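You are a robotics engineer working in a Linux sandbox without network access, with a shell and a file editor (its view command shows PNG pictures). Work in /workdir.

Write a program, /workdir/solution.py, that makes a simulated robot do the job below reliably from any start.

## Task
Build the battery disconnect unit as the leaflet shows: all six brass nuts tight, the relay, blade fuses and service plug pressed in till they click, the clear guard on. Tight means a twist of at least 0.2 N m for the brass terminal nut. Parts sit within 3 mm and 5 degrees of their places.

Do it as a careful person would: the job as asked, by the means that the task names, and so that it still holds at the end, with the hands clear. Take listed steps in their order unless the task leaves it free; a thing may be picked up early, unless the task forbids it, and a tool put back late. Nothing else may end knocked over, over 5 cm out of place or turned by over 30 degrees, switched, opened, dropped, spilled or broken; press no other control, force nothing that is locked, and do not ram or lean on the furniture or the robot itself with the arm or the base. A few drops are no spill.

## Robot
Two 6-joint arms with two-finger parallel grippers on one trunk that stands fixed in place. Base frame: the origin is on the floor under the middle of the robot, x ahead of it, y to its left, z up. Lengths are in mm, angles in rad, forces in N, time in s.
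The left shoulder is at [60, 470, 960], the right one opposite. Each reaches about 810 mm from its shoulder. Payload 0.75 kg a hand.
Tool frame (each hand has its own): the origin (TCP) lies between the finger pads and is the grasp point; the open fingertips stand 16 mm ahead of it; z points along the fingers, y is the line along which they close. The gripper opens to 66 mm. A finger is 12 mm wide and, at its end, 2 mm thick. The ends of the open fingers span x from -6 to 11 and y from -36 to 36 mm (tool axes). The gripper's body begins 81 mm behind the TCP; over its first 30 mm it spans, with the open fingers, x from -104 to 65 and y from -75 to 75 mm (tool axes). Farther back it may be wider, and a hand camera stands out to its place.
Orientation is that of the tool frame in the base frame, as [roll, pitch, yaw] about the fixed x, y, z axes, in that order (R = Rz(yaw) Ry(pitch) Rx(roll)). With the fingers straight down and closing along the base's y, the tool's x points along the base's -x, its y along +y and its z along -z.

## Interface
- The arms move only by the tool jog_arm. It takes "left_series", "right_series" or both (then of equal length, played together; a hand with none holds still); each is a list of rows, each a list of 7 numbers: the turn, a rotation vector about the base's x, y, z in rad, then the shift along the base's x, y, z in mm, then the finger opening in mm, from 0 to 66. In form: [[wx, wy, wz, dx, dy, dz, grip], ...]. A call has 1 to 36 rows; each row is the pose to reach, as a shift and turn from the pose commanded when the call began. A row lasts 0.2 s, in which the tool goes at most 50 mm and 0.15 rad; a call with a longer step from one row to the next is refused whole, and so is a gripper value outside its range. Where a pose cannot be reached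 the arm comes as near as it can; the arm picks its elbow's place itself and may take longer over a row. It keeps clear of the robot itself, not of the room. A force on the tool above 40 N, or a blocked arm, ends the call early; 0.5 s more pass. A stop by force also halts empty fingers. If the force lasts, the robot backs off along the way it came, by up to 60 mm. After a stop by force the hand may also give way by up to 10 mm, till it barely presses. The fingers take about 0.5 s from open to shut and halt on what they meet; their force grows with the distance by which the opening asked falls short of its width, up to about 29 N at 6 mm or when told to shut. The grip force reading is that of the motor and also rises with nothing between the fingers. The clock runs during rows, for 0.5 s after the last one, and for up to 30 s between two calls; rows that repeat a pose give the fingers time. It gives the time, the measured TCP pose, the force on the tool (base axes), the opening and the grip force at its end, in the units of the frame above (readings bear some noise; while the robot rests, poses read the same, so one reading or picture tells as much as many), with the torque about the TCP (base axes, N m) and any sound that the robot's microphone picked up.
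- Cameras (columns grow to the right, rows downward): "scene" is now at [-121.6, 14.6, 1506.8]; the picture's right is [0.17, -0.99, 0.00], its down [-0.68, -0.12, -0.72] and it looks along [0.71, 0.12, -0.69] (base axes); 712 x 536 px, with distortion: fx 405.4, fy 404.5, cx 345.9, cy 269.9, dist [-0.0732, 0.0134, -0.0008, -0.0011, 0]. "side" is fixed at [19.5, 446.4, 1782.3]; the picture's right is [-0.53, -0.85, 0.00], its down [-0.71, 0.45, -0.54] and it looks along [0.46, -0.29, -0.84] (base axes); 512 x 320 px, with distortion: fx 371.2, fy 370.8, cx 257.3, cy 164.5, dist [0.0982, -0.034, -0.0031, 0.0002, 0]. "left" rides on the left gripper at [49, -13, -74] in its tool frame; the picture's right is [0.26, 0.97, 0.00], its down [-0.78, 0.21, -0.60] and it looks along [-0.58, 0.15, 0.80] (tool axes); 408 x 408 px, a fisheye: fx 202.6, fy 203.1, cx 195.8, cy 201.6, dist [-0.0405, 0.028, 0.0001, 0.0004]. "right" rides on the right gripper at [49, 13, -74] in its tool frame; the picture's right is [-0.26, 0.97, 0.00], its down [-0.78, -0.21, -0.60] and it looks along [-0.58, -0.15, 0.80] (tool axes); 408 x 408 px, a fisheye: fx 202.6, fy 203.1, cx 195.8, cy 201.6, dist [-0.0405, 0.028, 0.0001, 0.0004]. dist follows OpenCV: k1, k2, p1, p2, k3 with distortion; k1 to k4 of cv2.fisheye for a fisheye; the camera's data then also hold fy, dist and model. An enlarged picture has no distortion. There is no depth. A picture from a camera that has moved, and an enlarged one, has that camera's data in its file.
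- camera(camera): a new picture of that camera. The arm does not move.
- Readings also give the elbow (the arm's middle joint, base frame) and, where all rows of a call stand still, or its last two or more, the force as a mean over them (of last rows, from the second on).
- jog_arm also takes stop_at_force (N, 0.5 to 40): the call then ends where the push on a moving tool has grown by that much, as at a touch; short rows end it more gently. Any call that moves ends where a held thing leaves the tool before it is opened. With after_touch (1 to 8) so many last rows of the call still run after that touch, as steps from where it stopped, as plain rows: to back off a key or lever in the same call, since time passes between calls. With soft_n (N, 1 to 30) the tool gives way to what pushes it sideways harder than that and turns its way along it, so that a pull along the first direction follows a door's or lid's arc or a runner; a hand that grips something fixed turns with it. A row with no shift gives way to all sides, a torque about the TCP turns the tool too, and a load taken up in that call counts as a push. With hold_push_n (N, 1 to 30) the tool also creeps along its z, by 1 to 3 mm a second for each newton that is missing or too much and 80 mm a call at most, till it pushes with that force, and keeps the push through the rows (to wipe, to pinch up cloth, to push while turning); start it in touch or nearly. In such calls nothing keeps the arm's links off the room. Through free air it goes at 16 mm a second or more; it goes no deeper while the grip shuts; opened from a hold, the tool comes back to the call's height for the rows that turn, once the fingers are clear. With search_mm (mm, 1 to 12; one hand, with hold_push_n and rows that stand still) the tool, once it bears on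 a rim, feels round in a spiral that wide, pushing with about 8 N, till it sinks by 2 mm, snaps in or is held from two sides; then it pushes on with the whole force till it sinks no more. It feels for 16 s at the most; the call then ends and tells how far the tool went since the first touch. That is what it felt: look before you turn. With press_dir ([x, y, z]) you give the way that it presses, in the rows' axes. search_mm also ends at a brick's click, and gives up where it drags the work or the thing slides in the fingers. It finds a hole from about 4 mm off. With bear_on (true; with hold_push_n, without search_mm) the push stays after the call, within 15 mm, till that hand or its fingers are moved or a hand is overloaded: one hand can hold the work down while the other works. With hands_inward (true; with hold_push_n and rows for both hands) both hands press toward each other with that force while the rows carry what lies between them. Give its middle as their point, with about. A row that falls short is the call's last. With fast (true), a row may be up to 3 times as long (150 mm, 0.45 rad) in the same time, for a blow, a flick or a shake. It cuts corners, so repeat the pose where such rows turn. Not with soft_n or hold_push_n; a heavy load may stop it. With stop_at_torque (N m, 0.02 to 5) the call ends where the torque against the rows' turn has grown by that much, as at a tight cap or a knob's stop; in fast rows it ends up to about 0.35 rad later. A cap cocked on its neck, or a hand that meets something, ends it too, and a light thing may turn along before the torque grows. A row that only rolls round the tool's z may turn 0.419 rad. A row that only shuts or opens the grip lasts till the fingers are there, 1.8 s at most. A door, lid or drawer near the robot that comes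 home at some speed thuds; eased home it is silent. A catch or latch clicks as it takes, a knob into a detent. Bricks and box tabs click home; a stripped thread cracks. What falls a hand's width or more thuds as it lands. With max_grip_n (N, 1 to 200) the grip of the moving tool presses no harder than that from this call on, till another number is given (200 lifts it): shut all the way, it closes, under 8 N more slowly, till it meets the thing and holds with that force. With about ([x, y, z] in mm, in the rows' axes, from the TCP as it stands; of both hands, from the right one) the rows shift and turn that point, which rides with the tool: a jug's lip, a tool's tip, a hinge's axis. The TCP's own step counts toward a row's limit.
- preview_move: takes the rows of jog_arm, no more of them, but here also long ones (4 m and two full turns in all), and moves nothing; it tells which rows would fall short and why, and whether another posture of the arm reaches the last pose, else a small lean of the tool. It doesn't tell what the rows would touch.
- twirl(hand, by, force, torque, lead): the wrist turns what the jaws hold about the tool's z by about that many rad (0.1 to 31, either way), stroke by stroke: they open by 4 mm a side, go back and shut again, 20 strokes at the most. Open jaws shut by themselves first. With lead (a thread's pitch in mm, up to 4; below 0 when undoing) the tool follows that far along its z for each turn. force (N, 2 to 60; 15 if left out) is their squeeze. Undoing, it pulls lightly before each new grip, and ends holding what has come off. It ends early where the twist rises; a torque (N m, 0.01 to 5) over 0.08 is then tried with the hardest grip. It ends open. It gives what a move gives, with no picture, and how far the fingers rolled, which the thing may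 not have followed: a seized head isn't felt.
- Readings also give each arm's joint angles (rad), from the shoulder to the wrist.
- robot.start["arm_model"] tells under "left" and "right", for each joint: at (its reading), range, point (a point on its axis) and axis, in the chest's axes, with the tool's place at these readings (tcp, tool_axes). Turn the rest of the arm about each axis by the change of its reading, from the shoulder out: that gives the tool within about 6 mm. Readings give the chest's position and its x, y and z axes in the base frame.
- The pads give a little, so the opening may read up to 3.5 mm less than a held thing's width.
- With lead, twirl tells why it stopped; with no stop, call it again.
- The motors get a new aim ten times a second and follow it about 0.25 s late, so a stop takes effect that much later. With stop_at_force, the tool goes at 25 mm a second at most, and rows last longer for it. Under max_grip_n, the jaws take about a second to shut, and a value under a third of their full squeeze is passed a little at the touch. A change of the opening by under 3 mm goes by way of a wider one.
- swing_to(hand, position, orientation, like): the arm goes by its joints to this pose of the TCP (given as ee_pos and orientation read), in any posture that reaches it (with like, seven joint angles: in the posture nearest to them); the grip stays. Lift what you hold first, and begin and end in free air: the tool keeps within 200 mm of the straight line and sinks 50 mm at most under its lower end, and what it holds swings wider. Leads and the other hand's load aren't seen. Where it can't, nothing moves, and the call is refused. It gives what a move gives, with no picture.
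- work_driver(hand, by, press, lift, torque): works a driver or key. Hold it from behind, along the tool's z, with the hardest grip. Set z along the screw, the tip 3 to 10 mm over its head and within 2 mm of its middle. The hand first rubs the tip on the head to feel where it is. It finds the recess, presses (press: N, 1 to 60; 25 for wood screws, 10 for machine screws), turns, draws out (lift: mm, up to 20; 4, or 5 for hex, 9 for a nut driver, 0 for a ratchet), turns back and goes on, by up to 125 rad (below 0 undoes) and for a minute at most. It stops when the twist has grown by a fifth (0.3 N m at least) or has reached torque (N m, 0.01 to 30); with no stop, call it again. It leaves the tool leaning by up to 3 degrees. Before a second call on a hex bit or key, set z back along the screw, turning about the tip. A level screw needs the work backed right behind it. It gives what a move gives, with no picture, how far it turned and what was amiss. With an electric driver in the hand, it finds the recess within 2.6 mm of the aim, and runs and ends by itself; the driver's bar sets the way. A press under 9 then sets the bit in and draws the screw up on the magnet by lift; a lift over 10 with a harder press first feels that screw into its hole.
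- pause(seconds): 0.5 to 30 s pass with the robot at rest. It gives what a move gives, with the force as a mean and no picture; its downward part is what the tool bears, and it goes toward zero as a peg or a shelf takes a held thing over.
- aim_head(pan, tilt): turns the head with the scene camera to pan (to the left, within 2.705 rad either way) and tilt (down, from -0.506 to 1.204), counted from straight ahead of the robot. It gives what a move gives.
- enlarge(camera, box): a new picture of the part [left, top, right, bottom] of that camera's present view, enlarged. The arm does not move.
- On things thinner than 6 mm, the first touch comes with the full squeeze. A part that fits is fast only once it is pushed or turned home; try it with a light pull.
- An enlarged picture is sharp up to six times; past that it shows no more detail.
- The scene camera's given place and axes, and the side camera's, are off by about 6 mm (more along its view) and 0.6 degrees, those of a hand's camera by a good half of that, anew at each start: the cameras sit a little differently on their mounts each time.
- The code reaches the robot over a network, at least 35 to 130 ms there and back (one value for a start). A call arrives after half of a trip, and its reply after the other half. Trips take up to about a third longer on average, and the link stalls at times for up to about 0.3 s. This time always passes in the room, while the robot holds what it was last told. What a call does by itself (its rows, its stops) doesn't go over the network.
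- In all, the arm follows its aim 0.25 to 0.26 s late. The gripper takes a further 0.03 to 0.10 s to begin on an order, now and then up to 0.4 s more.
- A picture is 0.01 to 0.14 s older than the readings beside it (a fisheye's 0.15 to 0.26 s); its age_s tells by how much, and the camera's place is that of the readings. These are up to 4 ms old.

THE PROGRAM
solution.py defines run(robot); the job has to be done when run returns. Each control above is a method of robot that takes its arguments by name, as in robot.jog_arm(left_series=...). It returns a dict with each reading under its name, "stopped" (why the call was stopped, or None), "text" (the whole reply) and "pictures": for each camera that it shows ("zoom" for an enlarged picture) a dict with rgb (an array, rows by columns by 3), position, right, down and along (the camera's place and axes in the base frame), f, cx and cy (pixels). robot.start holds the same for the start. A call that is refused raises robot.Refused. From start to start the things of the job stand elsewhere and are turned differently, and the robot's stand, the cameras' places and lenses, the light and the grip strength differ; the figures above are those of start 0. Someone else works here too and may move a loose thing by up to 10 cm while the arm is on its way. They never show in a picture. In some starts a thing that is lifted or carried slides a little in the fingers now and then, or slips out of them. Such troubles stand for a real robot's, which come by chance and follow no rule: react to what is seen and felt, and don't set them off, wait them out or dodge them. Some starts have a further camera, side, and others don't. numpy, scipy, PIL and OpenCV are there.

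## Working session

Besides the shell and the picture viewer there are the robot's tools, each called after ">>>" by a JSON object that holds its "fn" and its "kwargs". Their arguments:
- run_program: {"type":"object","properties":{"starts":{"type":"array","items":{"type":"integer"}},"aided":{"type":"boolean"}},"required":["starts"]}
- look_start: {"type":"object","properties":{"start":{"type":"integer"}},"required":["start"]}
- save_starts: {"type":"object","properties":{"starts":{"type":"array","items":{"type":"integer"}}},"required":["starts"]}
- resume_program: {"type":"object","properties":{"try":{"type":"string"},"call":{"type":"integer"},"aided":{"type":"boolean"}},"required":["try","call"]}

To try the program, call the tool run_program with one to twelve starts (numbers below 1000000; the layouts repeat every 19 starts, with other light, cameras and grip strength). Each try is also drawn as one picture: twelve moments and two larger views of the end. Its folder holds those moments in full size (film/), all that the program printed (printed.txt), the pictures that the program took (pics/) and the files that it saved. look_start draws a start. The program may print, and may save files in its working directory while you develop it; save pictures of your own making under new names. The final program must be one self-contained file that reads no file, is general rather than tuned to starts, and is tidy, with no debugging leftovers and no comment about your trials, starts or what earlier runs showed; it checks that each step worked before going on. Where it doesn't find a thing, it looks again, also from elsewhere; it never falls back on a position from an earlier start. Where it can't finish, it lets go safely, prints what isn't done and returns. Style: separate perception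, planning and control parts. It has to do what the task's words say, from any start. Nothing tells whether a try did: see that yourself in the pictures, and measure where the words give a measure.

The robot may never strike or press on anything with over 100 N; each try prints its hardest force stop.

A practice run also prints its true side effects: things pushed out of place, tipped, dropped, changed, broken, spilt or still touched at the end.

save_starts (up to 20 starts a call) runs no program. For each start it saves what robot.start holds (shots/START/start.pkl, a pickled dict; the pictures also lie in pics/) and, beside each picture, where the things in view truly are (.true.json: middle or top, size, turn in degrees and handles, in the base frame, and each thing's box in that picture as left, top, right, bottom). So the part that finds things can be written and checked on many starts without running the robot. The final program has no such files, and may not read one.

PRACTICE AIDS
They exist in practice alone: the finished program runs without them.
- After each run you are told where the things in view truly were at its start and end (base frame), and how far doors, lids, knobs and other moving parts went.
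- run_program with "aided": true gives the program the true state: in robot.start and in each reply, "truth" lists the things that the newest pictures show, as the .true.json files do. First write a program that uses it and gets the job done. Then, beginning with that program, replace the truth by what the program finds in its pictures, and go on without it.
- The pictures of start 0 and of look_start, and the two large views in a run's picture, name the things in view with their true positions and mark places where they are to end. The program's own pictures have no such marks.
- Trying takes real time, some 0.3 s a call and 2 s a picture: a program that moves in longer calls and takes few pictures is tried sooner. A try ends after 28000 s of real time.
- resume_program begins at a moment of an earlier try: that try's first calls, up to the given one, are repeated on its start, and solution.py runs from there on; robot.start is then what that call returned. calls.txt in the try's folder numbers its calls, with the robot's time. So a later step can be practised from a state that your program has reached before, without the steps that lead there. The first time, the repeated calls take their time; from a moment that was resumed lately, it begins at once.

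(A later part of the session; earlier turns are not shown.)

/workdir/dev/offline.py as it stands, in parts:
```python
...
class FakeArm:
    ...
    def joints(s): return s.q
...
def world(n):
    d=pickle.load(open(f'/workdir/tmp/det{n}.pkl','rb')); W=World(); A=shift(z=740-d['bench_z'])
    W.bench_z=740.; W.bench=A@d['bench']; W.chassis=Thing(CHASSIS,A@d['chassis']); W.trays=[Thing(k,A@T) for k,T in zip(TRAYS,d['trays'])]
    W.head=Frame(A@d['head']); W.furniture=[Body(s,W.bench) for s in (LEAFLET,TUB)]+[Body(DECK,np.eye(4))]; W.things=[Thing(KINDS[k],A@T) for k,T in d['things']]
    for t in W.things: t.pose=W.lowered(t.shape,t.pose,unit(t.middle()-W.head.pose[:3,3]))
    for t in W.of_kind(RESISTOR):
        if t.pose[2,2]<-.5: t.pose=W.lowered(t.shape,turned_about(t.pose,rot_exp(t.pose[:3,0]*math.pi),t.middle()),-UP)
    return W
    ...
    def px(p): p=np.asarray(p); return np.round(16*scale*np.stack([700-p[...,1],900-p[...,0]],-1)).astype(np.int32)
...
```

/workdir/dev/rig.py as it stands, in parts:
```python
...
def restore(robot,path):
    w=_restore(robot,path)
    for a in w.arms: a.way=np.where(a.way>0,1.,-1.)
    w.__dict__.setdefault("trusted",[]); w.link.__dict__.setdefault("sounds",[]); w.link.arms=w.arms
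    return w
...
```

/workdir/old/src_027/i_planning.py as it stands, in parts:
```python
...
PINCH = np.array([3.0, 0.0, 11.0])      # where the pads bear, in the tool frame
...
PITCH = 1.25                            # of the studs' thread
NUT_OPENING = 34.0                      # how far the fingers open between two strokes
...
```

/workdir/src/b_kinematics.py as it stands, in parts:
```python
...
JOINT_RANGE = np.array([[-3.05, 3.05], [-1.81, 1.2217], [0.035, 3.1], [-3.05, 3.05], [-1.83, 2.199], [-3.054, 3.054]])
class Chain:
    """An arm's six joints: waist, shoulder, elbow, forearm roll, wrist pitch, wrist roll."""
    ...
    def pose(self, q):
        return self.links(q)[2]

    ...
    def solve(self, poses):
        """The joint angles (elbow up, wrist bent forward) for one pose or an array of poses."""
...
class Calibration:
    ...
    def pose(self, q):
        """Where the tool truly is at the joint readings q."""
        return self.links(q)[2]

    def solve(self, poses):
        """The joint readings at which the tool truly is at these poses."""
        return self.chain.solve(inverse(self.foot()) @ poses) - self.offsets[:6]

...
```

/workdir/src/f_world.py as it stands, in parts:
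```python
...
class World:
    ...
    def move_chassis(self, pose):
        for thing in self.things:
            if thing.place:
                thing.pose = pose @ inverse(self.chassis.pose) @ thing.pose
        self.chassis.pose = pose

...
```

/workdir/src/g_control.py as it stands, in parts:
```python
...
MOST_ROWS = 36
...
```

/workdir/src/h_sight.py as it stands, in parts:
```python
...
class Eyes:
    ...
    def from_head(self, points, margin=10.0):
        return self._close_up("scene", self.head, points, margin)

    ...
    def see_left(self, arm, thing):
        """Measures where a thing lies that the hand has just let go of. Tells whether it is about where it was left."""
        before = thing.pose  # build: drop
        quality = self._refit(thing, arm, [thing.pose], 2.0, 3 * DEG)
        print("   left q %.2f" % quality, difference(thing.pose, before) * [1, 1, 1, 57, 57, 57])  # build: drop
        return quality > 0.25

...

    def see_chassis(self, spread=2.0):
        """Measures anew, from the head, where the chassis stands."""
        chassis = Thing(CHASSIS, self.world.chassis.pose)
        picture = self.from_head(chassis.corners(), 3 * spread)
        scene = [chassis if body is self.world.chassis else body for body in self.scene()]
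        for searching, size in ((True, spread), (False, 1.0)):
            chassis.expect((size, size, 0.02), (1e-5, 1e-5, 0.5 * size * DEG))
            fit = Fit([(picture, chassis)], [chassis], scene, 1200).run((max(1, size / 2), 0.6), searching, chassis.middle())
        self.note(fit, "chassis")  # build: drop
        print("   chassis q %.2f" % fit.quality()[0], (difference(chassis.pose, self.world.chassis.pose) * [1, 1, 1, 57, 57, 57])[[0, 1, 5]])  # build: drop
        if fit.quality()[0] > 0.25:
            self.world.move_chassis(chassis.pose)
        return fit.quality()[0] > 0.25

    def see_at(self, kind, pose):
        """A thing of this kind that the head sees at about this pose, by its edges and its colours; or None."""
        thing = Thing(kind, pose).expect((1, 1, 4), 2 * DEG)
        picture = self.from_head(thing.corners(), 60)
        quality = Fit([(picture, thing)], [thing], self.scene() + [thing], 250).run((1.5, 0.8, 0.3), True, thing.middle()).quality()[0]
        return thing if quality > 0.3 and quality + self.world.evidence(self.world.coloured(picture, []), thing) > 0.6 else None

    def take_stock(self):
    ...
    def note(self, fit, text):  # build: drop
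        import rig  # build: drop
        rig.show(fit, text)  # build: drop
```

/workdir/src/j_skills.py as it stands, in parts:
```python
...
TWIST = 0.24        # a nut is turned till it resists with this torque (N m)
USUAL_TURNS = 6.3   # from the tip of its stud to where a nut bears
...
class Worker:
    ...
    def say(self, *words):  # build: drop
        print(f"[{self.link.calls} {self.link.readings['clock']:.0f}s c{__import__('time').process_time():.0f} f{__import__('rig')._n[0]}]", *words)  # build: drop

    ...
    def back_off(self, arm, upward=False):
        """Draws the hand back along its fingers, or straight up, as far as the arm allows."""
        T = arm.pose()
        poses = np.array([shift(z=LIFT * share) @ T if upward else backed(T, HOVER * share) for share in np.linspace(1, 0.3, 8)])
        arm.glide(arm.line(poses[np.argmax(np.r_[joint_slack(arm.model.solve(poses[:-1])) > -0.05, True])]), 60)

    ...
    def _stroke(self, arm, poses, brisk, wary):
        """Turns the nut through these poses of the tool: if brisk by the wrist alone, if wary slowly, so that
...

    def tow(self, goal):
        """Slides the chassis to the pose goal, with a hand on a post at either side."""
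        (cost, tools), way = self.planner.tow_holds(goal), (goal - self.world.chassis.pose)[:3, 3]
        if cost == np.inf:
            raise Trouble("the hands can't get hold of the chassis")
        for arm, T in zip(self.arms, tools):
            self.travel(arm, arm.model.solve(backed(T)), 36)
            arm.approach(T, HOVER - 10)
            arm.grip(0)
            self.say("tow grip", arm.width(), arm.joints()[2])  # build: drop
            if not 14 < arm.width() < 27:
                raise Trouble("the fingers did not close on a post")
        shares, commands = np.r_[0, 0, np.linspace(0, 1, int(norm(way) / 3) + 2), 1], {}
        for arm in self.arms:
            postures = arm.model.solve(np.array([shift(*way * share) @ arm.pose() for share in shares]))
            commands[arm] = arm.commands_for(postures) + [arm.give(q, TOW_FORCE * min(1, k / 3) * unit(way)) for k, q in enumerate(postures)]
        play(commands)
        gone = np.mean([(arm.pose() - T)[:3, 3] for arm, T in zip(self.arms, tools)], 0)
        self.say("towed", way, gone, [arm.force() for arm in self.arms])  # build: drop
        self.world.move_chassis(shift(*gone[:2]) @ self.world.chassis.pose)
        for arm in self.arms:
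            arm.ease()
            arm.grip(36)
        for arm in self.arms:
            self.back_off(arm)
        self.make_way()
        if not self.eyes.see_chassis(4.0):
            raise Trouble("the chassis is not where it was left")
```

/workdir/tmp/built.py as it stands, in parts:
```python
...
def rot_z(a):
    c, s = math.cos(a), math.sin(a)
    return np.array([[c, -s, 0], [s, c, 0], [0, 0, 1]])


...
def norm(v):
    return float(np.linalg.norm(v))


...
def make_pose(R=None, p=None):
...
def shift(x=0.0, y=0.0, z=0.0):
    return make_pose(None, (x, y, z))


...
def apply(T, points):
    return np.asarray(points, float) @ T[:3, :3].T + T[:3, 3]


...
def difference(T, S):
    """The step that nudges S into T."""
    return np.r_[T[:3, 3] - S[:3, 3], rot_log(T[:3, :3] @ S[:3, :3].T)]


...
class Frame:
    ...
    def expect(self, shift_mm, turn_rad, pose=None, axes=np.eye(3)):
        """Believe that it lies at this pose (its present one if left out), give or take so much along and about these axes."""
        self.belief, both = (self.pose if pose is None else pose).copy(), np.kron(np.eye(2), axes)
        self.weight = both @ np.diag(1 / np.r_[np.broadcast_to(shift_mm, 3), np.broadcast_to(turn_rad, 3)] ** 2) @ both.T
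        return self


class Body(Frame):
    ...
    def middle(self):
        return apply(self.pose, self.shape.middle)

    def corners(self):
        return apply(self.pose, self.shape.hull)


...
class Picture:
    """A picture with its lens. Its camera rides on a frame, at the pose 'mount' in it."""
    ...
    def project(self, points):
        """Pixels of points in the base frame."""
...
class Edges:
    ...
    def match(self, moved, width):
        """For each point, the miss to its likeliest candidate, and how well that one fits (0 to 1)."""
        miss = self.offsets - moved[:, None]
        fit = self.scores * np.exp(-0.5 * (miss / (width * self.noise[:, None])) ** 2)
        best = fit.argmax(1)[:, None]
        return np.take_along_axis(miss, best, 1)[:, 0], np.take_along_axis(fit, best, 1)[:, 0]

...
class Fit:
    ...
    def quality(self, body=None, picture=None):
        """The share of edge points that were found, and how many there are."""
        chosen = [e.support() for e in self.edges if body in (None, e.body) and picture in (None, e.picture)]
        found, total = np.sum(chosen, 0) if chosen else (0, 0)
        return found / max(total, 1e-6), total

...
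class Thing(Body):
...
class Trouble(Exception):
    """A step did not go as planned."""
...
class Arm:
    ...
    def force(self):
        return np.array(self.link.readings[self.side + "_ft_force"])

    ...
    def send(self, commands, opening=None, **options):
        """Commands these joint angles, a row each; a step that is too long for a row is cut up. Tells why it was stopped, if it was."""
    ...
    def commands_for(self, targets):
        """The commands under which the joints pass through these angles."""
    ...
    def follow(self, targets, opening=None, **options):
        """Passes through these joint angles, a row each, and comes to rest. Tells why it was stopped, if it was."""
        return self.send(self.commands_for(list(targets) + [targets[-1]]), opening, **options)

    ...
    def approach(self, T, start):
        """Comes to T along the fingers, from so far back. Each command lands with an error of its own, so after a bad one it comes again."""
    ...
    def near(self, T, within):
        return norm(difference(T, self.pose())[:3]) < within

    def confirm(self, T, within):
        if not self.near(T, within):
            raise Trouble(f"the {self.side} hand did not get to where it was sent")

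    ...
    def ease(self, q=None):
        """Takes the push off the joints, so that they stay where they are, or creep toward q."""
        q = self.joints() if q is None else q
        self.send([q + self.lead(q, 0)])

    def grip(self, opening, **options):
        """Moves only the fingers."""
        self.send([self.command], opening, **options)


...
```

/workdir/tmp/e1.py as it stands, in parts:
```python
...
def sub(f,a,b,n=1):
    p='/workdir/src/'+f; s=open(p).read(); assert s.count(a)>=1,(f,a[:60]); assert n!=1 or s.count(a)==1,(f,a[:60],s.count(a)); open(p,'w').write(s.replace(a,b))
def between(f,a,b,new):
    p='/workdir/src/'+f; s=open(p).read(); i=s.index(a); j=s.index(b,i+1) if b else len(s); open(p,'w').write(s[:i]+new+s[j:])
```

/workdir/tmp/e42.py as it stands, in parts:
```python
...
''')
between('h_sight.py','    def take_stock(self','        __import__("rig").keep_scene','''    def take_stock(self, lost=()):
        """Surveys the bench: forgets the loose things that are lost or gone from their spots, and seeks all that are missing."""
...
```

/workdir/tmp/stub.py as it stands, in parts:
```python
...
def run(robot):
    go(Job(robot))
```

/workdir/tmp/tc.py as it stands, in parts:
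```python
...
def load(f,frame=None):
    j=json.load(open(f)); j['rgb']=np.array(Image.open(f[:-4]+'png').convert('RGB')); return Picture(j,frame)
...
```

```bash
cd /workdir; cat > tmp/tl.py <<'E'
from offline import *
L=pickle.load(open(f'/workdir/runs/{sys.argv[1]}/log.pkl','rb')); a,b=map(int,sys.argv[2:4])
c=Chain('left'); np.set_printoptions(precision=3)
for e in L:
    if a<=e['call']<=b: print(e['call'],e['who'],e['n'],'q0',e['q0'],'tgt',e['target'],'q',e['q'],'d',(c.pose(e['q'])-c.pose(e['target']))[:3,3].round(1),'F',e['force'],(e['stop'] or '')[:50])
print(JOINT_RANGE.T)
E
./py tmp/tl.py 047_start117 338 386;  ./py tmp/tl.py 043_start32 312 355; sed -n 340,385p runs/047_start117/calls.txt | tr '\n' ';'; cat src/b_kinematics.py | sed -n 1,80p
```

```text
350 ['_stroke', 'screw', 'tighten'] 7 q0 [ 0.813  0.935  0.843 -0.064  1.406  0.915] tgt [ 0.81   0.913  0.891 -0.067  1.36   2.902] q [ 0.811  0.913  0.89  -0.069  1.358  2.899] d [ 0.2 -0.7  0.5] F [ 11.4 -11.1  -5.8] 
354 ['_stroke', 'screw', 'tighten'] 7 q0 [ 0.807  0.926  0.864 -0.063  1.373  2.114] tgt [ 0.81   0.913  0.891 -0.067  1.359  2.902] q [ 0.809  0.912  0.891 -0.069  1.36   2.896] d [0.7 0.8 0.4] F [ 2.6 -2.6 -6.2] 
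362 ['_stroke', 'screw', 'tighten'] 7 q0 [ 0.817  0.944  0.833 -0.068  1.385 -0.522] tgt [ 0.81   0.914  0.892 -0.067  1.358  2.902] q [ 0.836  0.916  0.888 -0.066  1.392  1.705] d [-14.7  -5.8   0.3] F [-6.3  7.8 -4.3] stopped in row 21 (left hand): the arm was blocked
365 ['glide', 'approach', '_stroke'] 48 q0 [ 0.836  0.916  0.888 -0.066  1.392  1.705] tgt [ 0.81   0.914  0.892 -0.067  1.358  2.902] q [ 0.842  0.912  0.894 -0.078  1.39   1.746] d [-15.7  -6.1   0.9] F [-3.6  7.6 -3.5] stopped in row 11 (left hand): the arm was blocked
370 ['glide', 'approach', '_stroke'] 185 q0 [ 0.842  0.912  0.894 -0.078  1.39   1.746] tgt [ 0.81   0.914  0.892 -0.067  1.358  2.902] q [ 0.857  0.918  0.882 -0.094  1.407  2.17 ] d [-20.2  -8.9   1.4] F [-3.7  3.9 -2.7] stopped in row 23 (left hand): the arm was blocked
373 ['glide', 'approach', '_stroke'] 63 q0 [ 0.857  0.918  0.882 -0.094  1.407  2.17 ] tgt [ 0.81   0.914  0.892 -0.067  1.358  2.902] q [ 0.857  0.909  0.898 -0.096  1.394  2.185] d [-20.2  -8.    1.5] F [-5.8  5.  -3. ] stopped in row 20 (left hand): the arm was blocked
377 ['glide', 'approach', '_stroke'] 124 q0 [ 0.857  0.909  0.898 -0.096  1.394  2.185] tgt [ 0.81   0.914  0.892 -0.067  1.358  2.902] q [ 0.808  0.918  0.884 -0.07   1.364  2.903] d [1.4 0.8 0.1] F [ 4.6 -5.2  5.1] 
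383 ['glide', 'back_off', 'screw'] 7 q0 [ 0.806  0.919  0.884 -0.063  1.348  2.554] tgt [ 0.806  0.877  0.822 -0.064  1.452  2.554] q [ 0.805  0.876  0.81  -0.062  1.456  2.549] d [ 1.6 -1.5  4.4] F [ 22.3 -24.   -0.9] 
[[-3.05  -1.81   0.035 -3.05  -1.83  -3.054]
 [ 3.05   1.222  3.1    3.05   2.199  3.054]]
315 ['_stroke', 'screw', 'tighten'] 35 q0 [ 0.812  0.911  0.879 -0.044  1.365 -1.542] tgt [ 0.803  0.902  0.902 -0.042  1.349  2.901] q [ 0.802  0.899  0.901 -0.048  1.352  2.9  ] d [1.4 0.8 2.3] F [ 9.8 -9.  -4.3] 
323 ['_stroke', 'screw', 'tighten'] 7 q0 [ 0.81   0.922  0.861 -0.043  1.364 -0.611] tgt [ 0.803  0.903  0.903 -0.042  1.347  2.901] q [ 0.827  0.907  0.894 -0.046  1.38   1.738] d [-12.2  -5.6   0.6] F [-6.2  6.6 -2.6] stopped in row 21 (left hand): the arm was blocked
326 ['glide', 'approach', '_stroke'] 47 q0 [ 0.827  0.907  0.894 -0.046  1.38   1.738] tgt [ 0.803  0.903  0.903 -0.042  1.347  2.901] q [ 0.831  0.904  0.902 -0.055  1.374  1.758] d [-12.8  -5.6   0.6] F [ 7.5 -7.  -0.4] stopped in row 11 (left hand): the arm was blocked
330 ['glide', 'approach', '_stroke'] 182 q0 [ 0.831  0.904  0.902 -0.055  1.374  1.758] tgt [ 0.803  0.903  0.903 -0.042  1.347  2.901] q [ 0.833  0.909  0.889 -0.055  1.387  1.816] d [-13.6  -6.5   1.1] F [-3.5  6.2 -2.3] stopped in row 5 (left hand): the arm was blocked 
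333 ['glide', 'approach', '_stroke'] 88 q0 [ 0.833  0.909  0.889 -0.055  1.387  1.816] tgt [ 0.803  0.903  0.903 -0.042  1.347  2.901] q [ 0.836  0.903  0.901 -0.059  1.376  1.831] d [-14.2  -6.9   1.3] F [-6.   8.4 -4.1] stopped in row 19 (left hand): the arm was blocked
337 ['glide', 'approach', '_stroke'] 172 q0 [ 0.836  0.903  0.901 -0.059  1.376  1.831] tgt [ 0.803  0.903  0.903 -0.042  1.347  2.901] q [ 0.838  0.909  0.888 -0.058  1.389  1.882] d [-15.   -7.6   1.6] F [-6.   6.9 -2.5] stopped in row 7 (left hand): the arm was blocked 
340 ['glide', 'approach', '_stroke'] 83 q0 [ 0.838  0.909  0.888 -0.058  1.389  1.882] tgt [ 0.803  0.903  0.903 -0.042  1.347  2.901] q [ 0.838  0.9    0.906 -0.059  1.379  1.883] d [-15.7  -6.5   1.8] F [-3.1  4.2 -3.6] stopped in row 18 (left hand): the arm was blocked
345 ['glide', 'approach', '_stroke'] 165 q0 [ 0.838  0.9    0.906 -0.059  1.379  1.883] tgt [ 0.803  0.903  0.903 -0.042  1.347  2.901] q [ 0.845  0.904  0.895 -0.063  1.394  2.174] d [-19.   -8.3   2.2] F [ 15.9 -17.    3. ] stopped in row 6 (left hand): the arm was blocked 
347 ['glide', 'approach', '_stroke'] 62 q0 [ 0.845  0.904  0.895 -0.063  1.394  2.174] tgt [ 0.803  0.903  0.903 -0.042  1.347  2.901] q [ 0.802  0.899  0.914 -0.048  1.337  2.904] d [ 0.9  1.1 -0.5] F [ 5.6 -5.4  5.5] 
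353 ['glide', 'back_off', 'screw'] 7 q0 [ 0.8    0.905  0.902 -0.043  1.346  2.862] tgt [ 0.8    0.866  0.835 -0.043  1.452  2.862] q [ 0.799  0.865  0.833 -0.041  1.454  2.859] d [ 0.2 -0.2  1.3] F [-3.   3.1 -9.2] 
[[-3.05  -1.81   0.035 -3.05  -1.83  -3.054]
 [ 3.05   1.222  3.1    3.05   2.199  3.054]]
340 577.9 s jog_arm;341 579.0 s jog_arm;342 581.4 s jog_arm;343 582.6 s jog_arm;344 585.0 s jog_arm;345 586.0 s jog_arm;346 590.1 s jog_arm;347 591.0 s swing_to;348 591.8 s swing_to;349 593.1 s jog_arm;350 596.9 s jog_arm;351 597.9 s jog_arm;352 604.7 s jog_arm;353 605.7 s jog_arm;354 607.9 s jog_arm;355 609.0 s jog_arm;356 618.9 s jog_arm;357 619.8 s swing_to;358 620.6 s swing_to;359 621.9 s jog_arm;360 626.5 s jog_arm;361 627.4 s swing_to;362 628.2 s swing_to;363 631.0 s jog_arm;364 631.8 s swing_to;365 632.6 s swing_to;366 640.5 s jog_arm;367 648.3 s jog_arm;368 653.3 s jog_arm;369 654.2 s swing_to;370 655.0 s swing_to;371 659.5 s jog_arm;372 660.4 s swing_to;373 661.2 s swing_to;374 669.0 s jog_arm;375 676.8 s jog_arm;376 684.6 s jog_arm;377 688.7 s jog_arm;378 689.7 s jog_arm;379 693.0 s jog_arm;380 693.9 s swing_to;381 694.7 s swing_to;382 695.8 s jog_arm;383 698.0 s jog_arm;384 698.1 s enlarge;385 698.2 s enlarge;from a_geometry import *  # build: drop

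# ----------------------------------------------------------------------------
# Kinematics
# ----------------------------------------------------------------------------

SIDES = ("left", "right")
UPPER_ARM, ELBOW_OFFSET, FOREARM, WRIST_TO_TOOL = 300.0, 59.55, 300.0, 199.75
JOINT_RANGE = np.array([[-3.05, 3.05], [-1.81, 1.2217], [0.035, 3.1], [-3.05, 3.05], [-1.83, 2.199], [-3.054, 3.054]])


class Chain:
    """An arm's six joints: waist, shoulder, elbow, forearm roll, wrist pitch, wrist roll."""

    def __init__(self, side):
        self.sign = 1 if side == "right" else -1
        self.shoulder = np.array([60.0, -470.0 * self.sign, 960.0])

    def links(self, q):
        """The poses of the upper arm (at the shoulder), the forearm (at the wrist) and the tool."""
        upper = rot_z(self.sign * q[0]) @ rot_y(q[1])
        fore = upper @ rot_y(q[2]) @ rot_z(self.sign * q[3])
        tool = fore @ rot_y(q[4]) @ rot_z(self.sign * q[5])
        wrist = self.shoulder + upper @ (ELBOW_OFFSET, 0, UPPER_ARM) + FOREARM * fore[:, 2]
        return make_pose(upper, self.shoulder), make_pose(fore, wrist), make_pose(tool, wrist + WRIST_TO_TOOL * tool[:, 2])

    def pose(self, q):
        return self.links(q)[2]

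    def jacobian(self, q):
        upper, fore, tool = self.links(q)
        elbow, wrist = apply(upper, (ELBOW_OFFSET, 0, UPPER_ARM)), fore[:3, 3]
        axes = np.array([self.sign * UP, upper[:3, 1], upper[:3, 1], self.sign * fore[:3, 2], fore[:3, 1], self.sign * tool[:3, 2]])
        pivots = np.array([self.shoulder, self.shoulder, elbow, wrist, wrist, wrist])
        return np.vstack([np.cross(axes, tool[:3, 3] - pivots).T, axes.T])

    def solve(self, poses):
        """The joint angles (elbow up, wrist bent forward) for one pose or an array of poses."""
        R = poses[..., :3, :3]
        x, y, z = np.moveaxis(poses[..., :3, 3] - WRIST_TO_TOOL * R[..., 2] - self.shoulder, -1, 0)
        waist, out = np.arctan2(y, x), np.hypot(x, y)
        upper, kink = math.hypot(UPPER_ARM, ELBOW_OFFSET), math.atan2(ELBOW_OFFSET, UPPER_ARM)
        reach = np.clip(np.hypot(out, z), 50.0, upper + FOREARM)
        bend = np.arccos(np.clip((reach ** 2 - upper ** 2 - FOREARM ** 2) / (2 * upper * FOREARM), -1, 1))
        shoulder = np.arctan2(out, z) - np.arctan2(FOREARM * np.sin(bend), upper + FOREARM * np.cos(bend)) - kink
        slope = (shoulder + bend + kink)[..., None]
        outward = np.cos(waist)[..., None] * R[..., 0, :] + np.sin(waist)[..., None] * R[..., 1, :]
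        across = np.cos(waist)[..., None] * R[..., 1, :] - np.sin(waist)[..., None] * R[..., 0, :]
        under = np.cos(slope) * outward - np.sin(slope) * R[..., 2, :]
        along = np.sin(slope) * outward + np.cos(slope) * R[..., 2, :]
        return np.stack([self.sign * waist, shoulder, bend + kink, self.sign * np.arctan2(across[..., 2], under[..., 2]),
                         np.arccos(np.clip(along[..., 2], -1, 1)), self.sign * np.arctan2(along[..., 1], -along[..., 0])], -1)


def joint_slack(q):
    """How far (rad) postures are from the joints' limits, a stretched elbow and a straight wrist; below 0 they are of no use."""
    low = np.array([-2.0, -1.2, 0.55, -2.2, 0.22, JOINT_RANGE[5, 0] + 0.03])
    high = np.array([2.0, JOINT_RANGE[1, 1], 2.7, 2.2, JOINT_RANGE[4, 1] - 0.04, JOINT_RANGE[5, 1] - 0.03])
    return np.minimum(q - low, high - q).min(-1)


def shoulder_load(q, weight):
    """The torque (N m) that the arm's own weight, and this one in its hand, put on the shoulder."""
    _, shoulder, elbow, roll, pitch, _ = np.moveaxis(q, -1, 0)
    upper, fore = UPPER_ARM * np.sin(shoulder) + ELBOW_OFFSET * np.cos(shoulder), FOREARM * np.sin(shoulder + elbow)
    hand = WRIST_TO_TOOL * (np.sin(shoulder + elbow) * np.cos(pitch) + np.cos(shoulder + elbow) * np.sin(pitch) * np.cos(roll))
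    return ((26.7 + weight) * upper + (16.4 + weight) * fore + (4.8 + weight) * hand) / 1000


def tool_axes(tilt, heading, yaw):
    """A tool that points down, its x along yaw, then is tilted so that the fingers point toward heading."""
    return rot_exp(tilt * np.array([math.sin(heading), -math.cos(heading), 0])) @ rot_z(yaw) @ rot_x(math.pi)


class Calibration:
    """What the readings of one arm leave out: offsets of its joints, of its foot and of its camera on the hand."""

    SPREAD = np.r_[np.array([1.2, 0.6, 0.5, 2.5, 1.5, 3.0]) * DEG, [8.0] * 3, [0.7 * DEG] * 3, [2.0] * 3, [0.3 * DEG] * 3]
    SCATTER = np.r_[[0.3] * 3, [0.07 * DEG] * 3]
```

```bash
cd /workdir; cat > tmp/ts.py <<'E'
import re,glob,numpy as np
for f in sorted(glob.glob('runs/047_start*/printed.txt')+glob.glob('runs/043_start*/printed.txt')):
    seq=[]
    for l in open(f):
        if ' strokes ' in l: seq=[]; head=l.split('strokes')[1].strip()[:18]
        m=re.match(r'\s+stroke (\w+) \d (\d+)/(\d+) ([\d.]+) ([\d.]+) (\w+) \[(.*?)\] \[(.*?)\]',l)
        if m:
            d=np.array(m[8].split(),float); seq.append(f"{m[1][0]}{'S' if m[6]=='True' else ''}{np.hypot(*d[:2]):.1f}")
        if 'screwed' in l: print(f.split('/')[1][4:],head,' '.join(s for s in seq if s[0]!='b' or 'S' in s),'|',l.split('screwed')[1].strip()[:20])
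E
python3 tmp/ts.py | cut -c1-170
```

```text
start22 left 45 tilt 0 [ 0 w0.6 p1.2 pS0.9 wS0.5 | 6.5 turns 2 True [ 0
start22 right 14 tilt 17 [ w0.8 pS0.9 wS0.5 | 6.6 turns 2 True [ 0
start22 right 45 tilt 0 [0 w0.7 pS1.6 wS0.1 | 6.2 turns 2 True [0.
start22 left 46 tilt 0 [ 0 w1.0 p1.3 pS3.6 wS0.6 | 6.2 turns 2 True [ 0
start22 right 46 tilt 0 [0 w2.8 p0.9 pS1.4 wS1.2 | 6.6 turns 2 True [ 0
start22 right 46 tilt 0 [0 w0.5 p1.3 pS1.1 w5.3 pS1.0 wS0.7 | 7.4 turns 2 True [0.
start24 left 13 tilt 17 [- w0.7 pS2.7 wS0.3 | 6.1 turns 2 True [ 0
start24 right 11 tilt 24 [ w1.1 pS1.4 wS0.6 | 6.4 turns 2 True [ 0
start24 right 45 tilt 0 [  w2.7 p1.4 pS0.8 wS1.5 | 6.8 turns 2 True [ 0
start24 left 46 tilt 0 [ 0 w0.9 p1.4 pS2.2 wS0.7 | 6.9 turns 2 True [0.
start24 right 20 tilt 10 [ w0.8 pS1.7 w8.2 pS4.0 wS0.3 | 7.0 turns 2 True [ 0
start24 right 46 tilt 0 [  w0.3 p2.0 pS0.2 wS1.9 | 6.2 turns 2 True [ 0
start25 left 46 tilt 0 [1. w1.5 pS2.0 wS1.3 | 6.2 turns 2 True [1.
start25 right 11 tilt 24 [ w1.2 pS0.9 wS0.1 | 6.2 turns 2 True [ 0
start25 right 45 tilt 0 [1 w1.3 p3.1 pS0.4 wS1.6 | 6.6 turns 2 True [ 0
start25 left 45 tilt 0 [0. w0.9 p1.4 pS2.3 wS1.6 | 6.5 turns 2 True [0.
start25 left 45 tilt 0 [ 0 w3.6 p1.7 pS1.1 wS2.6 | 6.6 turns 2 True [ 0
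start25 right 45 tilt 0 [0 w0.7 p1.2 p2.0 pS0.9 wS0.8 | 7.5 turns 2 True [ 0
start28 left 23 tilt 10 [  w1.1 p0.2 p1.0 p0.5 p0.6 p0.6 p0.5 p0.9 p0.6 p0.7 p0.6 p0.8 p1.0 p1.0 pS0.7 wS0.6 | 6.5 turns 2 True [ 1
start28 left 7 tilt 24 [ 0 w1.1 pS0.7 wS0.7 | 6.1 turns 2 True [ 0
start28 right 16 tilt 24 [ w0.7 pS0.7 wS0.9 | 6.4 turns 2 True [-0
start28 left 46 tilt 0 [ 0 w0.6 p1.3 pS0.1 w9.7 pS2.4 wS0.5 | 7.4 turns 2 True [0.
start28 left 18 tilt 10 [  w0.5 pS1.1 wS0.2 | 6.1 turns 2 True [-0
start28 right 46 tilt 0 [  w0.1 p1.2 p2.4 pS1.5 wS1.1 | 6.9 turns 2 True [ 0
start29 left 5 tilt 45 [0. w0.4 pS0.6 wS0.3 | 6.1 turns 2 True [ 1
start29 left 15 tilt 17 [- w1.1 pS0.2 wS0.3 | 6.5 turns 2 True [-0
start29 left 46 tilt 0 [ 1 w1.0 p0.9 pS0.9 wS2.2 | 6.9 turns 2 True [-0
start29 left 13 tilt 31 [- w1.3 pS1.2 w0.6 pS1.0 w0.4 pS0.4 wS0.2 | 6.9 turns 2 True [-0
start29 left 46 tilt 0 [ 0 w1.3 pS1.7 wS0.4 | 6.4 turns 2 True [ 0
start29 left 46 tilt 0 [0. w0.7 pS0.8 wS1.1 | 6.1 turns 2 True [0.
start31 left 46 tilt 0 [ 0 w1.1 p0.9 pS1.7 wS0.7 | 6.7 turns 2 True [ 0
start31 left 46 tilt 0 [ 0 w0.9 p0.7 pS0.8 w2.2 pS12.0 w1.9 pS11.6 wS0.6 | 8.1 turns 2 True [ 0
start31 right 16 tilt 17 [ w1.6 pS0.5 wS0.4 | 6.4 turns 2 True [-0
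start32 left 46 tilt 0 [ 0 w1.1 p1.3 pS1.2 wS1.7 | 6.5 turns 2 True [0.
start32 right 13 tilt 17 [ w1.9 pS1.6 w0.6 pS0.8 wS0.8 | 6.8 turns 2 True [-0
start32 right 46 tilt 0 [  w0.3 p1.8 pS9.5 wS6.9 w9.5 pS1.5 wS2.7 | 7.6 turns 2 True [ 0
start32 left 45 tilt 0 [ 0 w0.6 p1.7 p3.2 pS2.1 w3.7 pS4.0 w2.3 w1.9 wS0.9 wS1.6 | 8.3 turns 2 True [ 0
start32 right 45 tilt 0 [  w0.9 p0.7 p2.1 pS1.4 wS1.6 | 7.1 turns 2 True [ 0
start32 right 45 tilt 0 [  w0.7 p1.9 pS2.0 w4.8 pS2.2 wS1.4 | 7.4 turns 2 True [ 0
start35 left 45 tilt 0 [ 0 w1.0 p3.2 pS3.6 wS0.2 | 6.7 turns 2 True [-0
start35 left 18 tilt 0 [ 0 w0.4 pS0.4 w0.5 pS0.5 wS0.7 | 7.0 turns 2 True [ 0
start35 right 17 tilt 17 [ w0.2 pS0.2 wS0.7 | 6.5 turns 2 True [ 1
start35 left 46 tilt 0 [-0 w0.3 p0.9 pS1.1 wS0.5 | 6.4 turns 2 True [-0
start35 left 46 tilt 0 [ 0 w0.6 p1.4 pS1.5 wS0.8 | 6.5 turns 2 True [-0
start35 right 46 tilt 0 [0 w1.3 p0.9 pS1.0 wS1.1 | 6.2 turns 2 True [ 1
start36 left 9 tilt 24 [-0 w0.8 pS1.0 w1.2 pS0.2 w0.8 pS0.5 w1.0 pS0.8 wS0.8 | 7.2 turns 2 True [-0
start36 right 9 tilt 38 [- w0.3 pS0.4 wS1.4 | 6.1 turns 2 True [-2
start36 right 16 tilt 24 [ w1.2 pS1.3 wS1.0 | 6.4 turns 2 True [-0
start36 left 20 tilt 17 [  w1.2 pS0.5 wS2.0 | 6.5 turns 2 True [ 0
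start36 right 15 tilt 24 [ w0.6 pS1.1 wS1.0 | 6.3 turns 2 True [-1
start36 right 46 tilt 0 [  w0.5 p0.1 pS0.7 w2.3 pS2.2 wS1.0 | 7.3 turns 2 True [ 1
start113 left 46 tilt 0 [ 1 p1.6 pS1.3 wS1.6 | 6.8 turns 2 True [ 0
start113 left 46 tilt 0 [ 0 p2.5 pS0.8 wS1.2 | 6.5 turns 2 True [ 0
start113 right 17 tilt 24 [ pS1.5 wS0.4 | 6.5 turns 2 True [ 0
start113 left 46 tilt 0 [ 0 p0.9 pS1.6 w7.5 pS1.1 w6.6 pS2.4 w6.4 w6.3 wS1.9 wS1.4 | 8.5 turns 2 True [ 0
start113 left 46 tilt 0 [ 0 p2.1 pS1.8 wS0.9 | 6.5 turns 2 True [ 0
start113 right 46 tilt 0 [0 p0.6 pS1.2 wS0.7 | 6.6 turns 2 True [0.
start114 left 15 tilt 10 [- pS0.3 wS0.1 | 6.8 turns 2 True [-0
start114 left 7 tilt 31 [-0 pS1.2 w0.5 pS1.0 wS1.2 | 6.1 turns 2 True [ 0
start114 right 12 tilt 38 [ pS0.9 wS1.1 | 0.4 turns 2 True [ 0
start114 left 45 tilt 0 [ 0 p0.4 pS1.0 w0.9 p9.8 pS0.8 w2.4 wS0.6 w1.9 wS0.7 w7.4 wS0.6 w9.2 wS3.4 | 8.9 turns 1 True [ 0
start114 left 45 tilt 0 [ 1 pS2.4 wS2.7 | 0.8 turns 2 True [ 0
start114 left 19 tilt 10 [  pS0.7 wS0.5 | 6.5 turns 2 True [ 0
start114 right 15 tilt 24 [ pS1.2 wS0.5 | 6.5 turns 2 True [ 0
start115 left 23 tilt 10 [- p0.2 p1.5 p1.8 p0.8 p1.4 p1.5 p2.3 p2.0 p2.5 p3.7 p2.4 p2.1 p1.9 pS1.6 wS1.1 | 6.5 turns 2 True [ 0
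start115 right 11 tilt 38 [ pS3.4 wS1.4 | 6.6 turns 2 True [ 0
start115 right 18 tilt 17 [ pS0.9 wS0.5 | 6.1 turns 2 True [ 0
start115 left 45 tilt 0 [ 0 p2.7 p2.4 pS2.1 wS0.8 | 7.0 turns 2 True [ 0
start115 left 20 tilt 17 [  pS1.2 w0.1 pS0.8 wS0.2 | 7.4 turns 2 True [ 0
start115 right 46 tilt 0 [  p1.4 p1.6 pS4.2 wS3.0 | 6.9 turns 2 True [ 1
start116 left 46 tilt 0 [0. p0.7 pS2.5 wS3.3 | 6.5 turns 2 True [ 0
start116 right 12 tilt 24 [ pS1.5 w0.6 pS1.2 wS0.7 | 6.2 turns 2 True [-0
start116 right 45 tilt 0 [  p0.8 pS4.3 wS0.3 | 6.4 turns 2 True [ 0
start116 left 46 tilt 0 [0. p1.0 pS0.3 w2.1 pS0.7 wS1.6 | 7.4 turns 2 True [0.
start116 left 46 tilt 0 [ 0 p0.7 pS0.4 wS1.1 | 6.4 turns 2 True [ 0
start116 right 46 tilt 0 [0 p2.0 p1.5 pS1.2 wS1.3 | 6.9 turns 2 True [ 0
start117 left 46 tilt 0 [0. pS6.1 w1.7 pS1.2 wS3.0 | 6.9 turns 2 True [1.
start117 left 46 tilt 0 [ 1 pS1.5 wS4.5 | 0.8 turns 2 True [ 1
start118 left 45 tilt 0 [-0 p0.5 p1.2 pS0.7 w6.8 pS0.7 wS0.9 | 7.7 turns 2 True [ 0
start118 right 15 tilt 17 [ pS0.8 wS1.3 | 6.3 turns 2 True [ 0
start118 right 46 tilt 0 [  p2.0 pS1.3 wS0.8 | 6.8 turns 2 True [ 0
start118 left 46 tilt 0 [ 0 p0.7 p0.6 pS0.8 wS0.8 | 6.9 turns 2 True [ 0
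start118 right 46 tilt 0 [0 p0.8 pS0.9 wS0.5 | 6.6 turns 2 True [0.
start118 right 46 tilt 0 [0 p0.6 pS2.1 w5.0 pS0.9 w4.6 wS2.2 w0.8 wS2.4 wS4.5 | 8.2 turns 2 True [ 0
start119 left 14 tilt 17 [- pS0.5 wS0.2 | 6.9 turns 2 True [-0
start119 right 11 tilt 24 [ pS0.7 w0.9 pS0.1 w1.2 pS1.3 w1.2 pS0.1 wS0.2 | 7.4 turns 2 True [-0
start119 right 45 tilt 0 [  p0.8 pS0.3 wS0.7 | 6.7 turns 2 True [ 1
start119 left 46 tilt 0 [0. p1.8 p1.9 pS0.8 wS0.3 | 7.1 turns 2 True [0.
start119 right 20 tilt 10 [ pS1.0 wS0.4 | 6.5 turns 2 True [ 0
start119 right 46 tilt 0 [  p0.5 pS1.3 wS0.7 | 6.4 turns 2 True [ 1
start120 left 46 tilt 0 [0. p0.6 p0.7 pS4.2 w2.2 pS10.7 wS0.7 | 7.8 turns 2 True [ 1
start120 right 12 tilt 31 [ pS2.3 wS0.5 | 6.1 turns 2 True [-0
start120 right 45 tilt 0 [  p0.8 p2.6 pS1.5 wS0.8 | 7.2 turns 2 True [ 0
start120 left 46 tilt 0 [0. p0.7 p6.3 pS10.5 w7.9 pS9.9 w7.3 w7.3 w7.7 w7.2 w7.3 w7.2 w7.3 wS1.8 | 8.9 turns 1 True [ 0
start120 left 46 tilt 0 [0. pS1.2 w7.8 pS13.5 w7.2 pS4.0 wS6.6 | 2.5 turns 2 True [ 0
start120 left 46 tilt 0 [0. p1.0 pS1.3 w9.8 pS1.1 w9.8 pS1.1 wS1.4 | 7.9 turns 2 True [ 0
start120 right 45 tilt 0 [0 p3.2 p1.7 pS3.3 wS5.9 | 7.0 turns 2 True [ 0
start121 left 45 tilt 0 [ 0 p1.3 pS4.2 w1.8 pS2.5 w10.3 wS0.7 wS1.7 | 7.9 turns 2 True [ 0
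start121 left 45 tilt 0 [ 0 p0.9 pS1.2 w2.7 pS1.3 wS2.3 | 7.4 turns 2 True [ 0
start121 right 16 tilt 17 [ pS0.5 wS0.5 | 6.7 turns 2 True [-0
start121 left 46 tilt 0 [ 0 p0.7 pS3.1 wS1.8 | 6.5 turns 2 True [ 0
start121 left 46 tilt 0 [ 0 p1.1 pS0.6 wS1.8 | 6.5 turns 2 True [ 0
start121 right 46 tilt 0 [  p0.8 pS0.9 w8.5 pS1.8 wS0.6 | 7.5 turns 2 True [ 0
```

```bash
cd /workdir; cat tmp/e1.py; cat > tmp/ed.py <<'E'
from e1 import *
between('j_skills.py','        turns, stops, stop, drop = 0.0','        self.back_off(arm)\n        nut.pose','''        turns, firmness, drop = 0.0, 0, PITCH * STROKE_STEP / 360
        while firmness < 3 and turns < 1.4 * USUAL_TURNS:
            free, wary = int((centre[2] - end[2] - 1.7) / drop), firmness > 0 or turns > 1.2 * USUAL_TURNS
            brisk = upright and free > 8 and not wary
            steps = min(len(poses), free if brisk else 7 if wary else MOST_ROWS - 1) - 1
            resistance = self._stroke(arm, shift(*centre) @ poses @ shift(PINCH[0] * brisk), steps, brisk, wary)
            firmness = firmness + resistance if resistance else 0
            turns += steps * STROKE_STEP / 360
            centre[2] = max(centre[2] - drop * steps, end[2])
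''')
E
sed -n 1,30p tmp/e1.py >/dev/null
```

```text
import re
def sub(f,a,b,n=1):
    p='/workdir/src/'+f; s=open(p).read(); assert s.count(a)>=1,(f,a[:60]); assert n!=1 or s.count(a)==1,(f,a[:60],s.count(a)); open(p,'w').write(s.replace(a,b))
def between(f,a,b,new):
    p='/workdir/src/'+f; s=open(p).read(); i=s.index(a); j=s.index(b,i+1) if b else len(s); open(p,'w').write(s[:i]+new+s[j:])
```

```bash
cd /workdir; grep -h "chassis q" runs/047_start*/printed.txt runs/043_start*/printed.txt | awk '{print substr($3,1,3)}' | sort | uniq -c; grep -B1 -E "chassis q 0.[1234]" runs/047_start*/printed.txt runs/043_start*/printed.txt | cut -c1-150 | head -40
cat > tmp/ed.py <<'E'
from e1 import *
between('j_skills.py','        turns, stops, stop, drop = 0.0','    def tow(self','''        turns, firmness, drop = 0.0, 0, PITCH * STROKE_STEP / 360
        while firmness < 3 and turns < 1.4 * USUAL_TURNS:
            free, wary = int((centre[2] - end[2] - 1.7) / drop), firmness > 0 or turns > 1.2 * USUAL_TURNS
            brisk = upright and free > 8 and not wary
            steps = min(len(poses), free if brisk else 7 if wary else MOST_ROWS - 1) - 1
            resistance = self._stroke(arm, shift(*centre) @ poses @ shift(PINCH[0] * brisk), steps, brisk, wary)
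            firmness = firmness + resistance if resistance else 0
            turns += steps * STROKE_STEP / 360
            centre[2] = max(centre[2] - drop * steps, end[2])
            nut.pose = make_pose(nut.pose[:3, :3], centre)
        self.back_off(arm)
        nut.pose = make_pose(nut.pose[:3, :3], np.r_[centre[:2], end[2]])
        seen, name = self.eyes.see_left(arm, nut), nut.place.name
        self.say("screwed %.1f turns" % turns, firmness, seen, nut.pose[:3, 3] - end)  # build: drop
        height = nut.pose[2, 3] - end[2]
        if height < nut.place.depth - 2:
            nut.pose = make_pose(nut.pose[:3, :3], end + height * UP)
        else:
            nut.place = None
        if firmness < 3 or not seen or height > 2.5:
            raise Trouble(f"the {name} did not get tight")

    def _stroke(self, arm, poses, steps, brisk, wary):
        """Turns the nut by so many steps along these poses of the tool: if brisk by the wrist alone, if wary slowly, so that the
        twist shows before the fingers slip. Tells how it resisted: 2 if the twist grew, 1 if the fingers rolled round it, else 0."""
        postures = arm.model.solve(poses)
        back = np.abs(postures[:, 5] - arm.joints()[5]).argmin()
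        if back and arm.follow(postures[back::-1]):
            raise Trouble("the fingers caught on the nut")
        for attempt in range(4):
            if not arm.near(poses[0], 3.0):
                arm.approach(poses[0], 8)
            if brisk:
                arm.ease(None if attempt else postures[0])
            if arm.near(poses[0], 3.0):
                break
        arm.confirm(poses[0], 4.0)
        arm.grip(0)
        width, pinch = arm.width(), apply(arm.pose(), PINCH)
        if width < 20:
            raise Trouble("the fingers missed the nut")
        rows = np.vstack([np.linspace(a, b, 4 if wary else 2)[1:] for a, b in zip(postures[:steps], postures[1:])] + [postures[steps]])
        stop = arm.send([np.r_[arm.command[:5], postures[steps, 5]]] if brisk else arm.commands_for(rows), stop_at_torque=TWIST)
        rolled = not brisk and norm((apply(arm.pose(), PINCH) - pinch)[:2]) > 5.5
        print("   stroke", "brisk" if brisk else "wary" if wary else "plain", attempt, "%.0f/%.0f" % (abs(arm.joints()[5] - postures[0, 5]) / DEG, steps * 7.5), width, arm.width(), bool(stop), arm.force(), apply(arm.pose(), PINCH) - pinch) if stop or wary or rolled or steps > 20 else None  # build: drop
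        arm.grip(NUT_OPENING)
        if stop and "torque grew" not in stop:
            raise Trouble(f"the {arm.side} arm was stopped: {stop}")
        if brisk and not stop:
            arm.send([np.r_[arm.command[:5], postures[0, 5]]])
        return 2 if stop else int(rolled)

''')
sub('j_skills.py','''        if not self.eyes.see_chassis(4.0):
            raise Trouble("the chassis is not where it was left")''','''        self.eyes.see_chassis(4.0)''')
between('h_sight.py','    def see_chassis','    def see_at','''    def see_chassis(self, spread=2.0):
        """Measures anew, from the head, where the chassis stands: about where it was, or else shifted and turned a good deal."""
        chassis, best = Thing(CHASSIS, self.world.chassis.pose), (0.25, None)
        scene = [chassis if body is self.world.chassis else body for body in self.scene()]
        for leeway, yaws in ((spread, [0]), (7.0, [0, -7, 7, -14, 14])):
            picture = self.from_head(self.world.chassis.corners(), 3 * leeway)
            for yaw in yaws:
                chassis.pose = self.world.chassis.pose @ make_pose(rot_z(yaw * DEG))
                for searching, size in ((True, leeway), (False, 1.0)):
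                    chassis.expect((size, size, 0.02), (1e-5, 1e-5, 0.5 * size * DEG))
                    fit = Fit([(picture, chassis)], [chassis], scene, 1200).run((max(1, size / 2), 0.6), searching, chassis.middle())
                best = max(best, (fit.quality()[0], chassis.pose), key=lambda found: found[0])
                print("   chassis q %.2f" % fit.quality()[0], (difference(chassis.pose, self.world.chassis.pose) * [1, 1, 1, 57, 57, 57])[[0, 1, 5]])  # build: drop
                self.note(fit, "chassis") if not yaw else None  # build: drop
            if best[0] > 0.4:
                break
        if best[1] is None:
            raise Trouble("the chassis is not where it was")
        self.world.move_chassis(best[1])

''')
E
cd tmp && python3 ed.py; cd ..; cat > tmp/tc.py <<'E'
from offline import *
import json
from PIL import Image
def load(f,frame=None):
    j=json.load(open(f)); j['rgb']=np.array(Image.open(f[:-4]+'png').convert('RGB')); return Picture(j,frame)
w=restore(None,'047_start117/ck_0308*')
fs=[]
for f in sorted(glob.glob('/workdir/runs/047_start117/pics/*_zoom.json'),key=lambda f:int(f.split('/')[-1].split('_')[0])):
    n=int(f.split('/')[-1].split('_')[0]); j=json.load(open(f))
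    if 300<n<700 and j['position'][2]>1300:
        pic=load(f,w.eyes.head); px=pic.project(w.world.chassis.corners())
        if np.abs((px.min(0)+px.max(0))/2-pic.size/2).max()<60 and 0.7<(np.ptp(px,axis=0)/pic.size).max()<1.0: fs.append((n,pic))
print([n for n,_ in fs])
w.eyes.note=lambda *a:None; w.eyes.robot=lambda:[]
P=w.world.chassis.pose.copy()
for n,pic in fs[:3]:
    w.world.move_chassis(P); w.eyes.from_head=lambda *a:pic
    t=time.time(); print(n); w.eyes.see_chassis(1.0); print(time.time()-t)
E
./py tmp/tc.py
```

```text
     16 0.0
      4 0.4
    277 0.5
    141 0.6
runs/043_start29/printed.txt-[1729 3186s c197 f204] == green blade fuse
runs/043_start29/printed.txt:   chassis q 0.45 [0.17 0.12 0.  ]
--
runs/043_start29/printed.txt-[1770 3246s c200 f214] == blue blade fuse
runs/043_start29/printed.txt:   chassis q 0.46 [-0.01 -0.01  0.01]
--
runs/043_start29/printed.txt-[1810 3309s c205 f224] == guard
runs/043_start29/printed.txt:   chassis q 0.43 [ 0.03  0.04 -0.04]
--
runs/043_start29/printed.txt-[1836 3351s c208 f230] == service plug
runs/043_start29/printed.txt:   chassis q 0.47 [0.03 0.09 0.11]
[322, 432, 462, 489, 505, 530, 546, 583, 595, 632, 644, 681, 693]
322
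   chassis q 0.51 [-0.01 -0.01 -0.01]
0.1238245964050293
432
   chassis q 0.08 [-0.57 -0.26 -0.71]
   chassis q 0.51 [15.22  1.25  8.16]
   chassis q 0.05 [-5.55  2.47 -8.08]
   chassis q 0.51 [15.22  1.25  8.16]
   chassis q 0.06 [-11.88   2.18  -9.52]
   chassis q 0.51 [15.22  1.25  8.16]
0.6021349430084229
462
   chassis q 0.08 [-0.48 -0.26 -0.74]
   chassis q 0.50 [15.22  1.27  8.16]
   chassis q 0.05 [-5.75  2.35 -7.91]
   chassis q 0.50 [15.22  1.27  8.16]
   chassis q 0.05 [-12.02   2.25 -11.89]
   chassis q 0.50 [15.22  1.27  8.16]
0.6177504062652588
```

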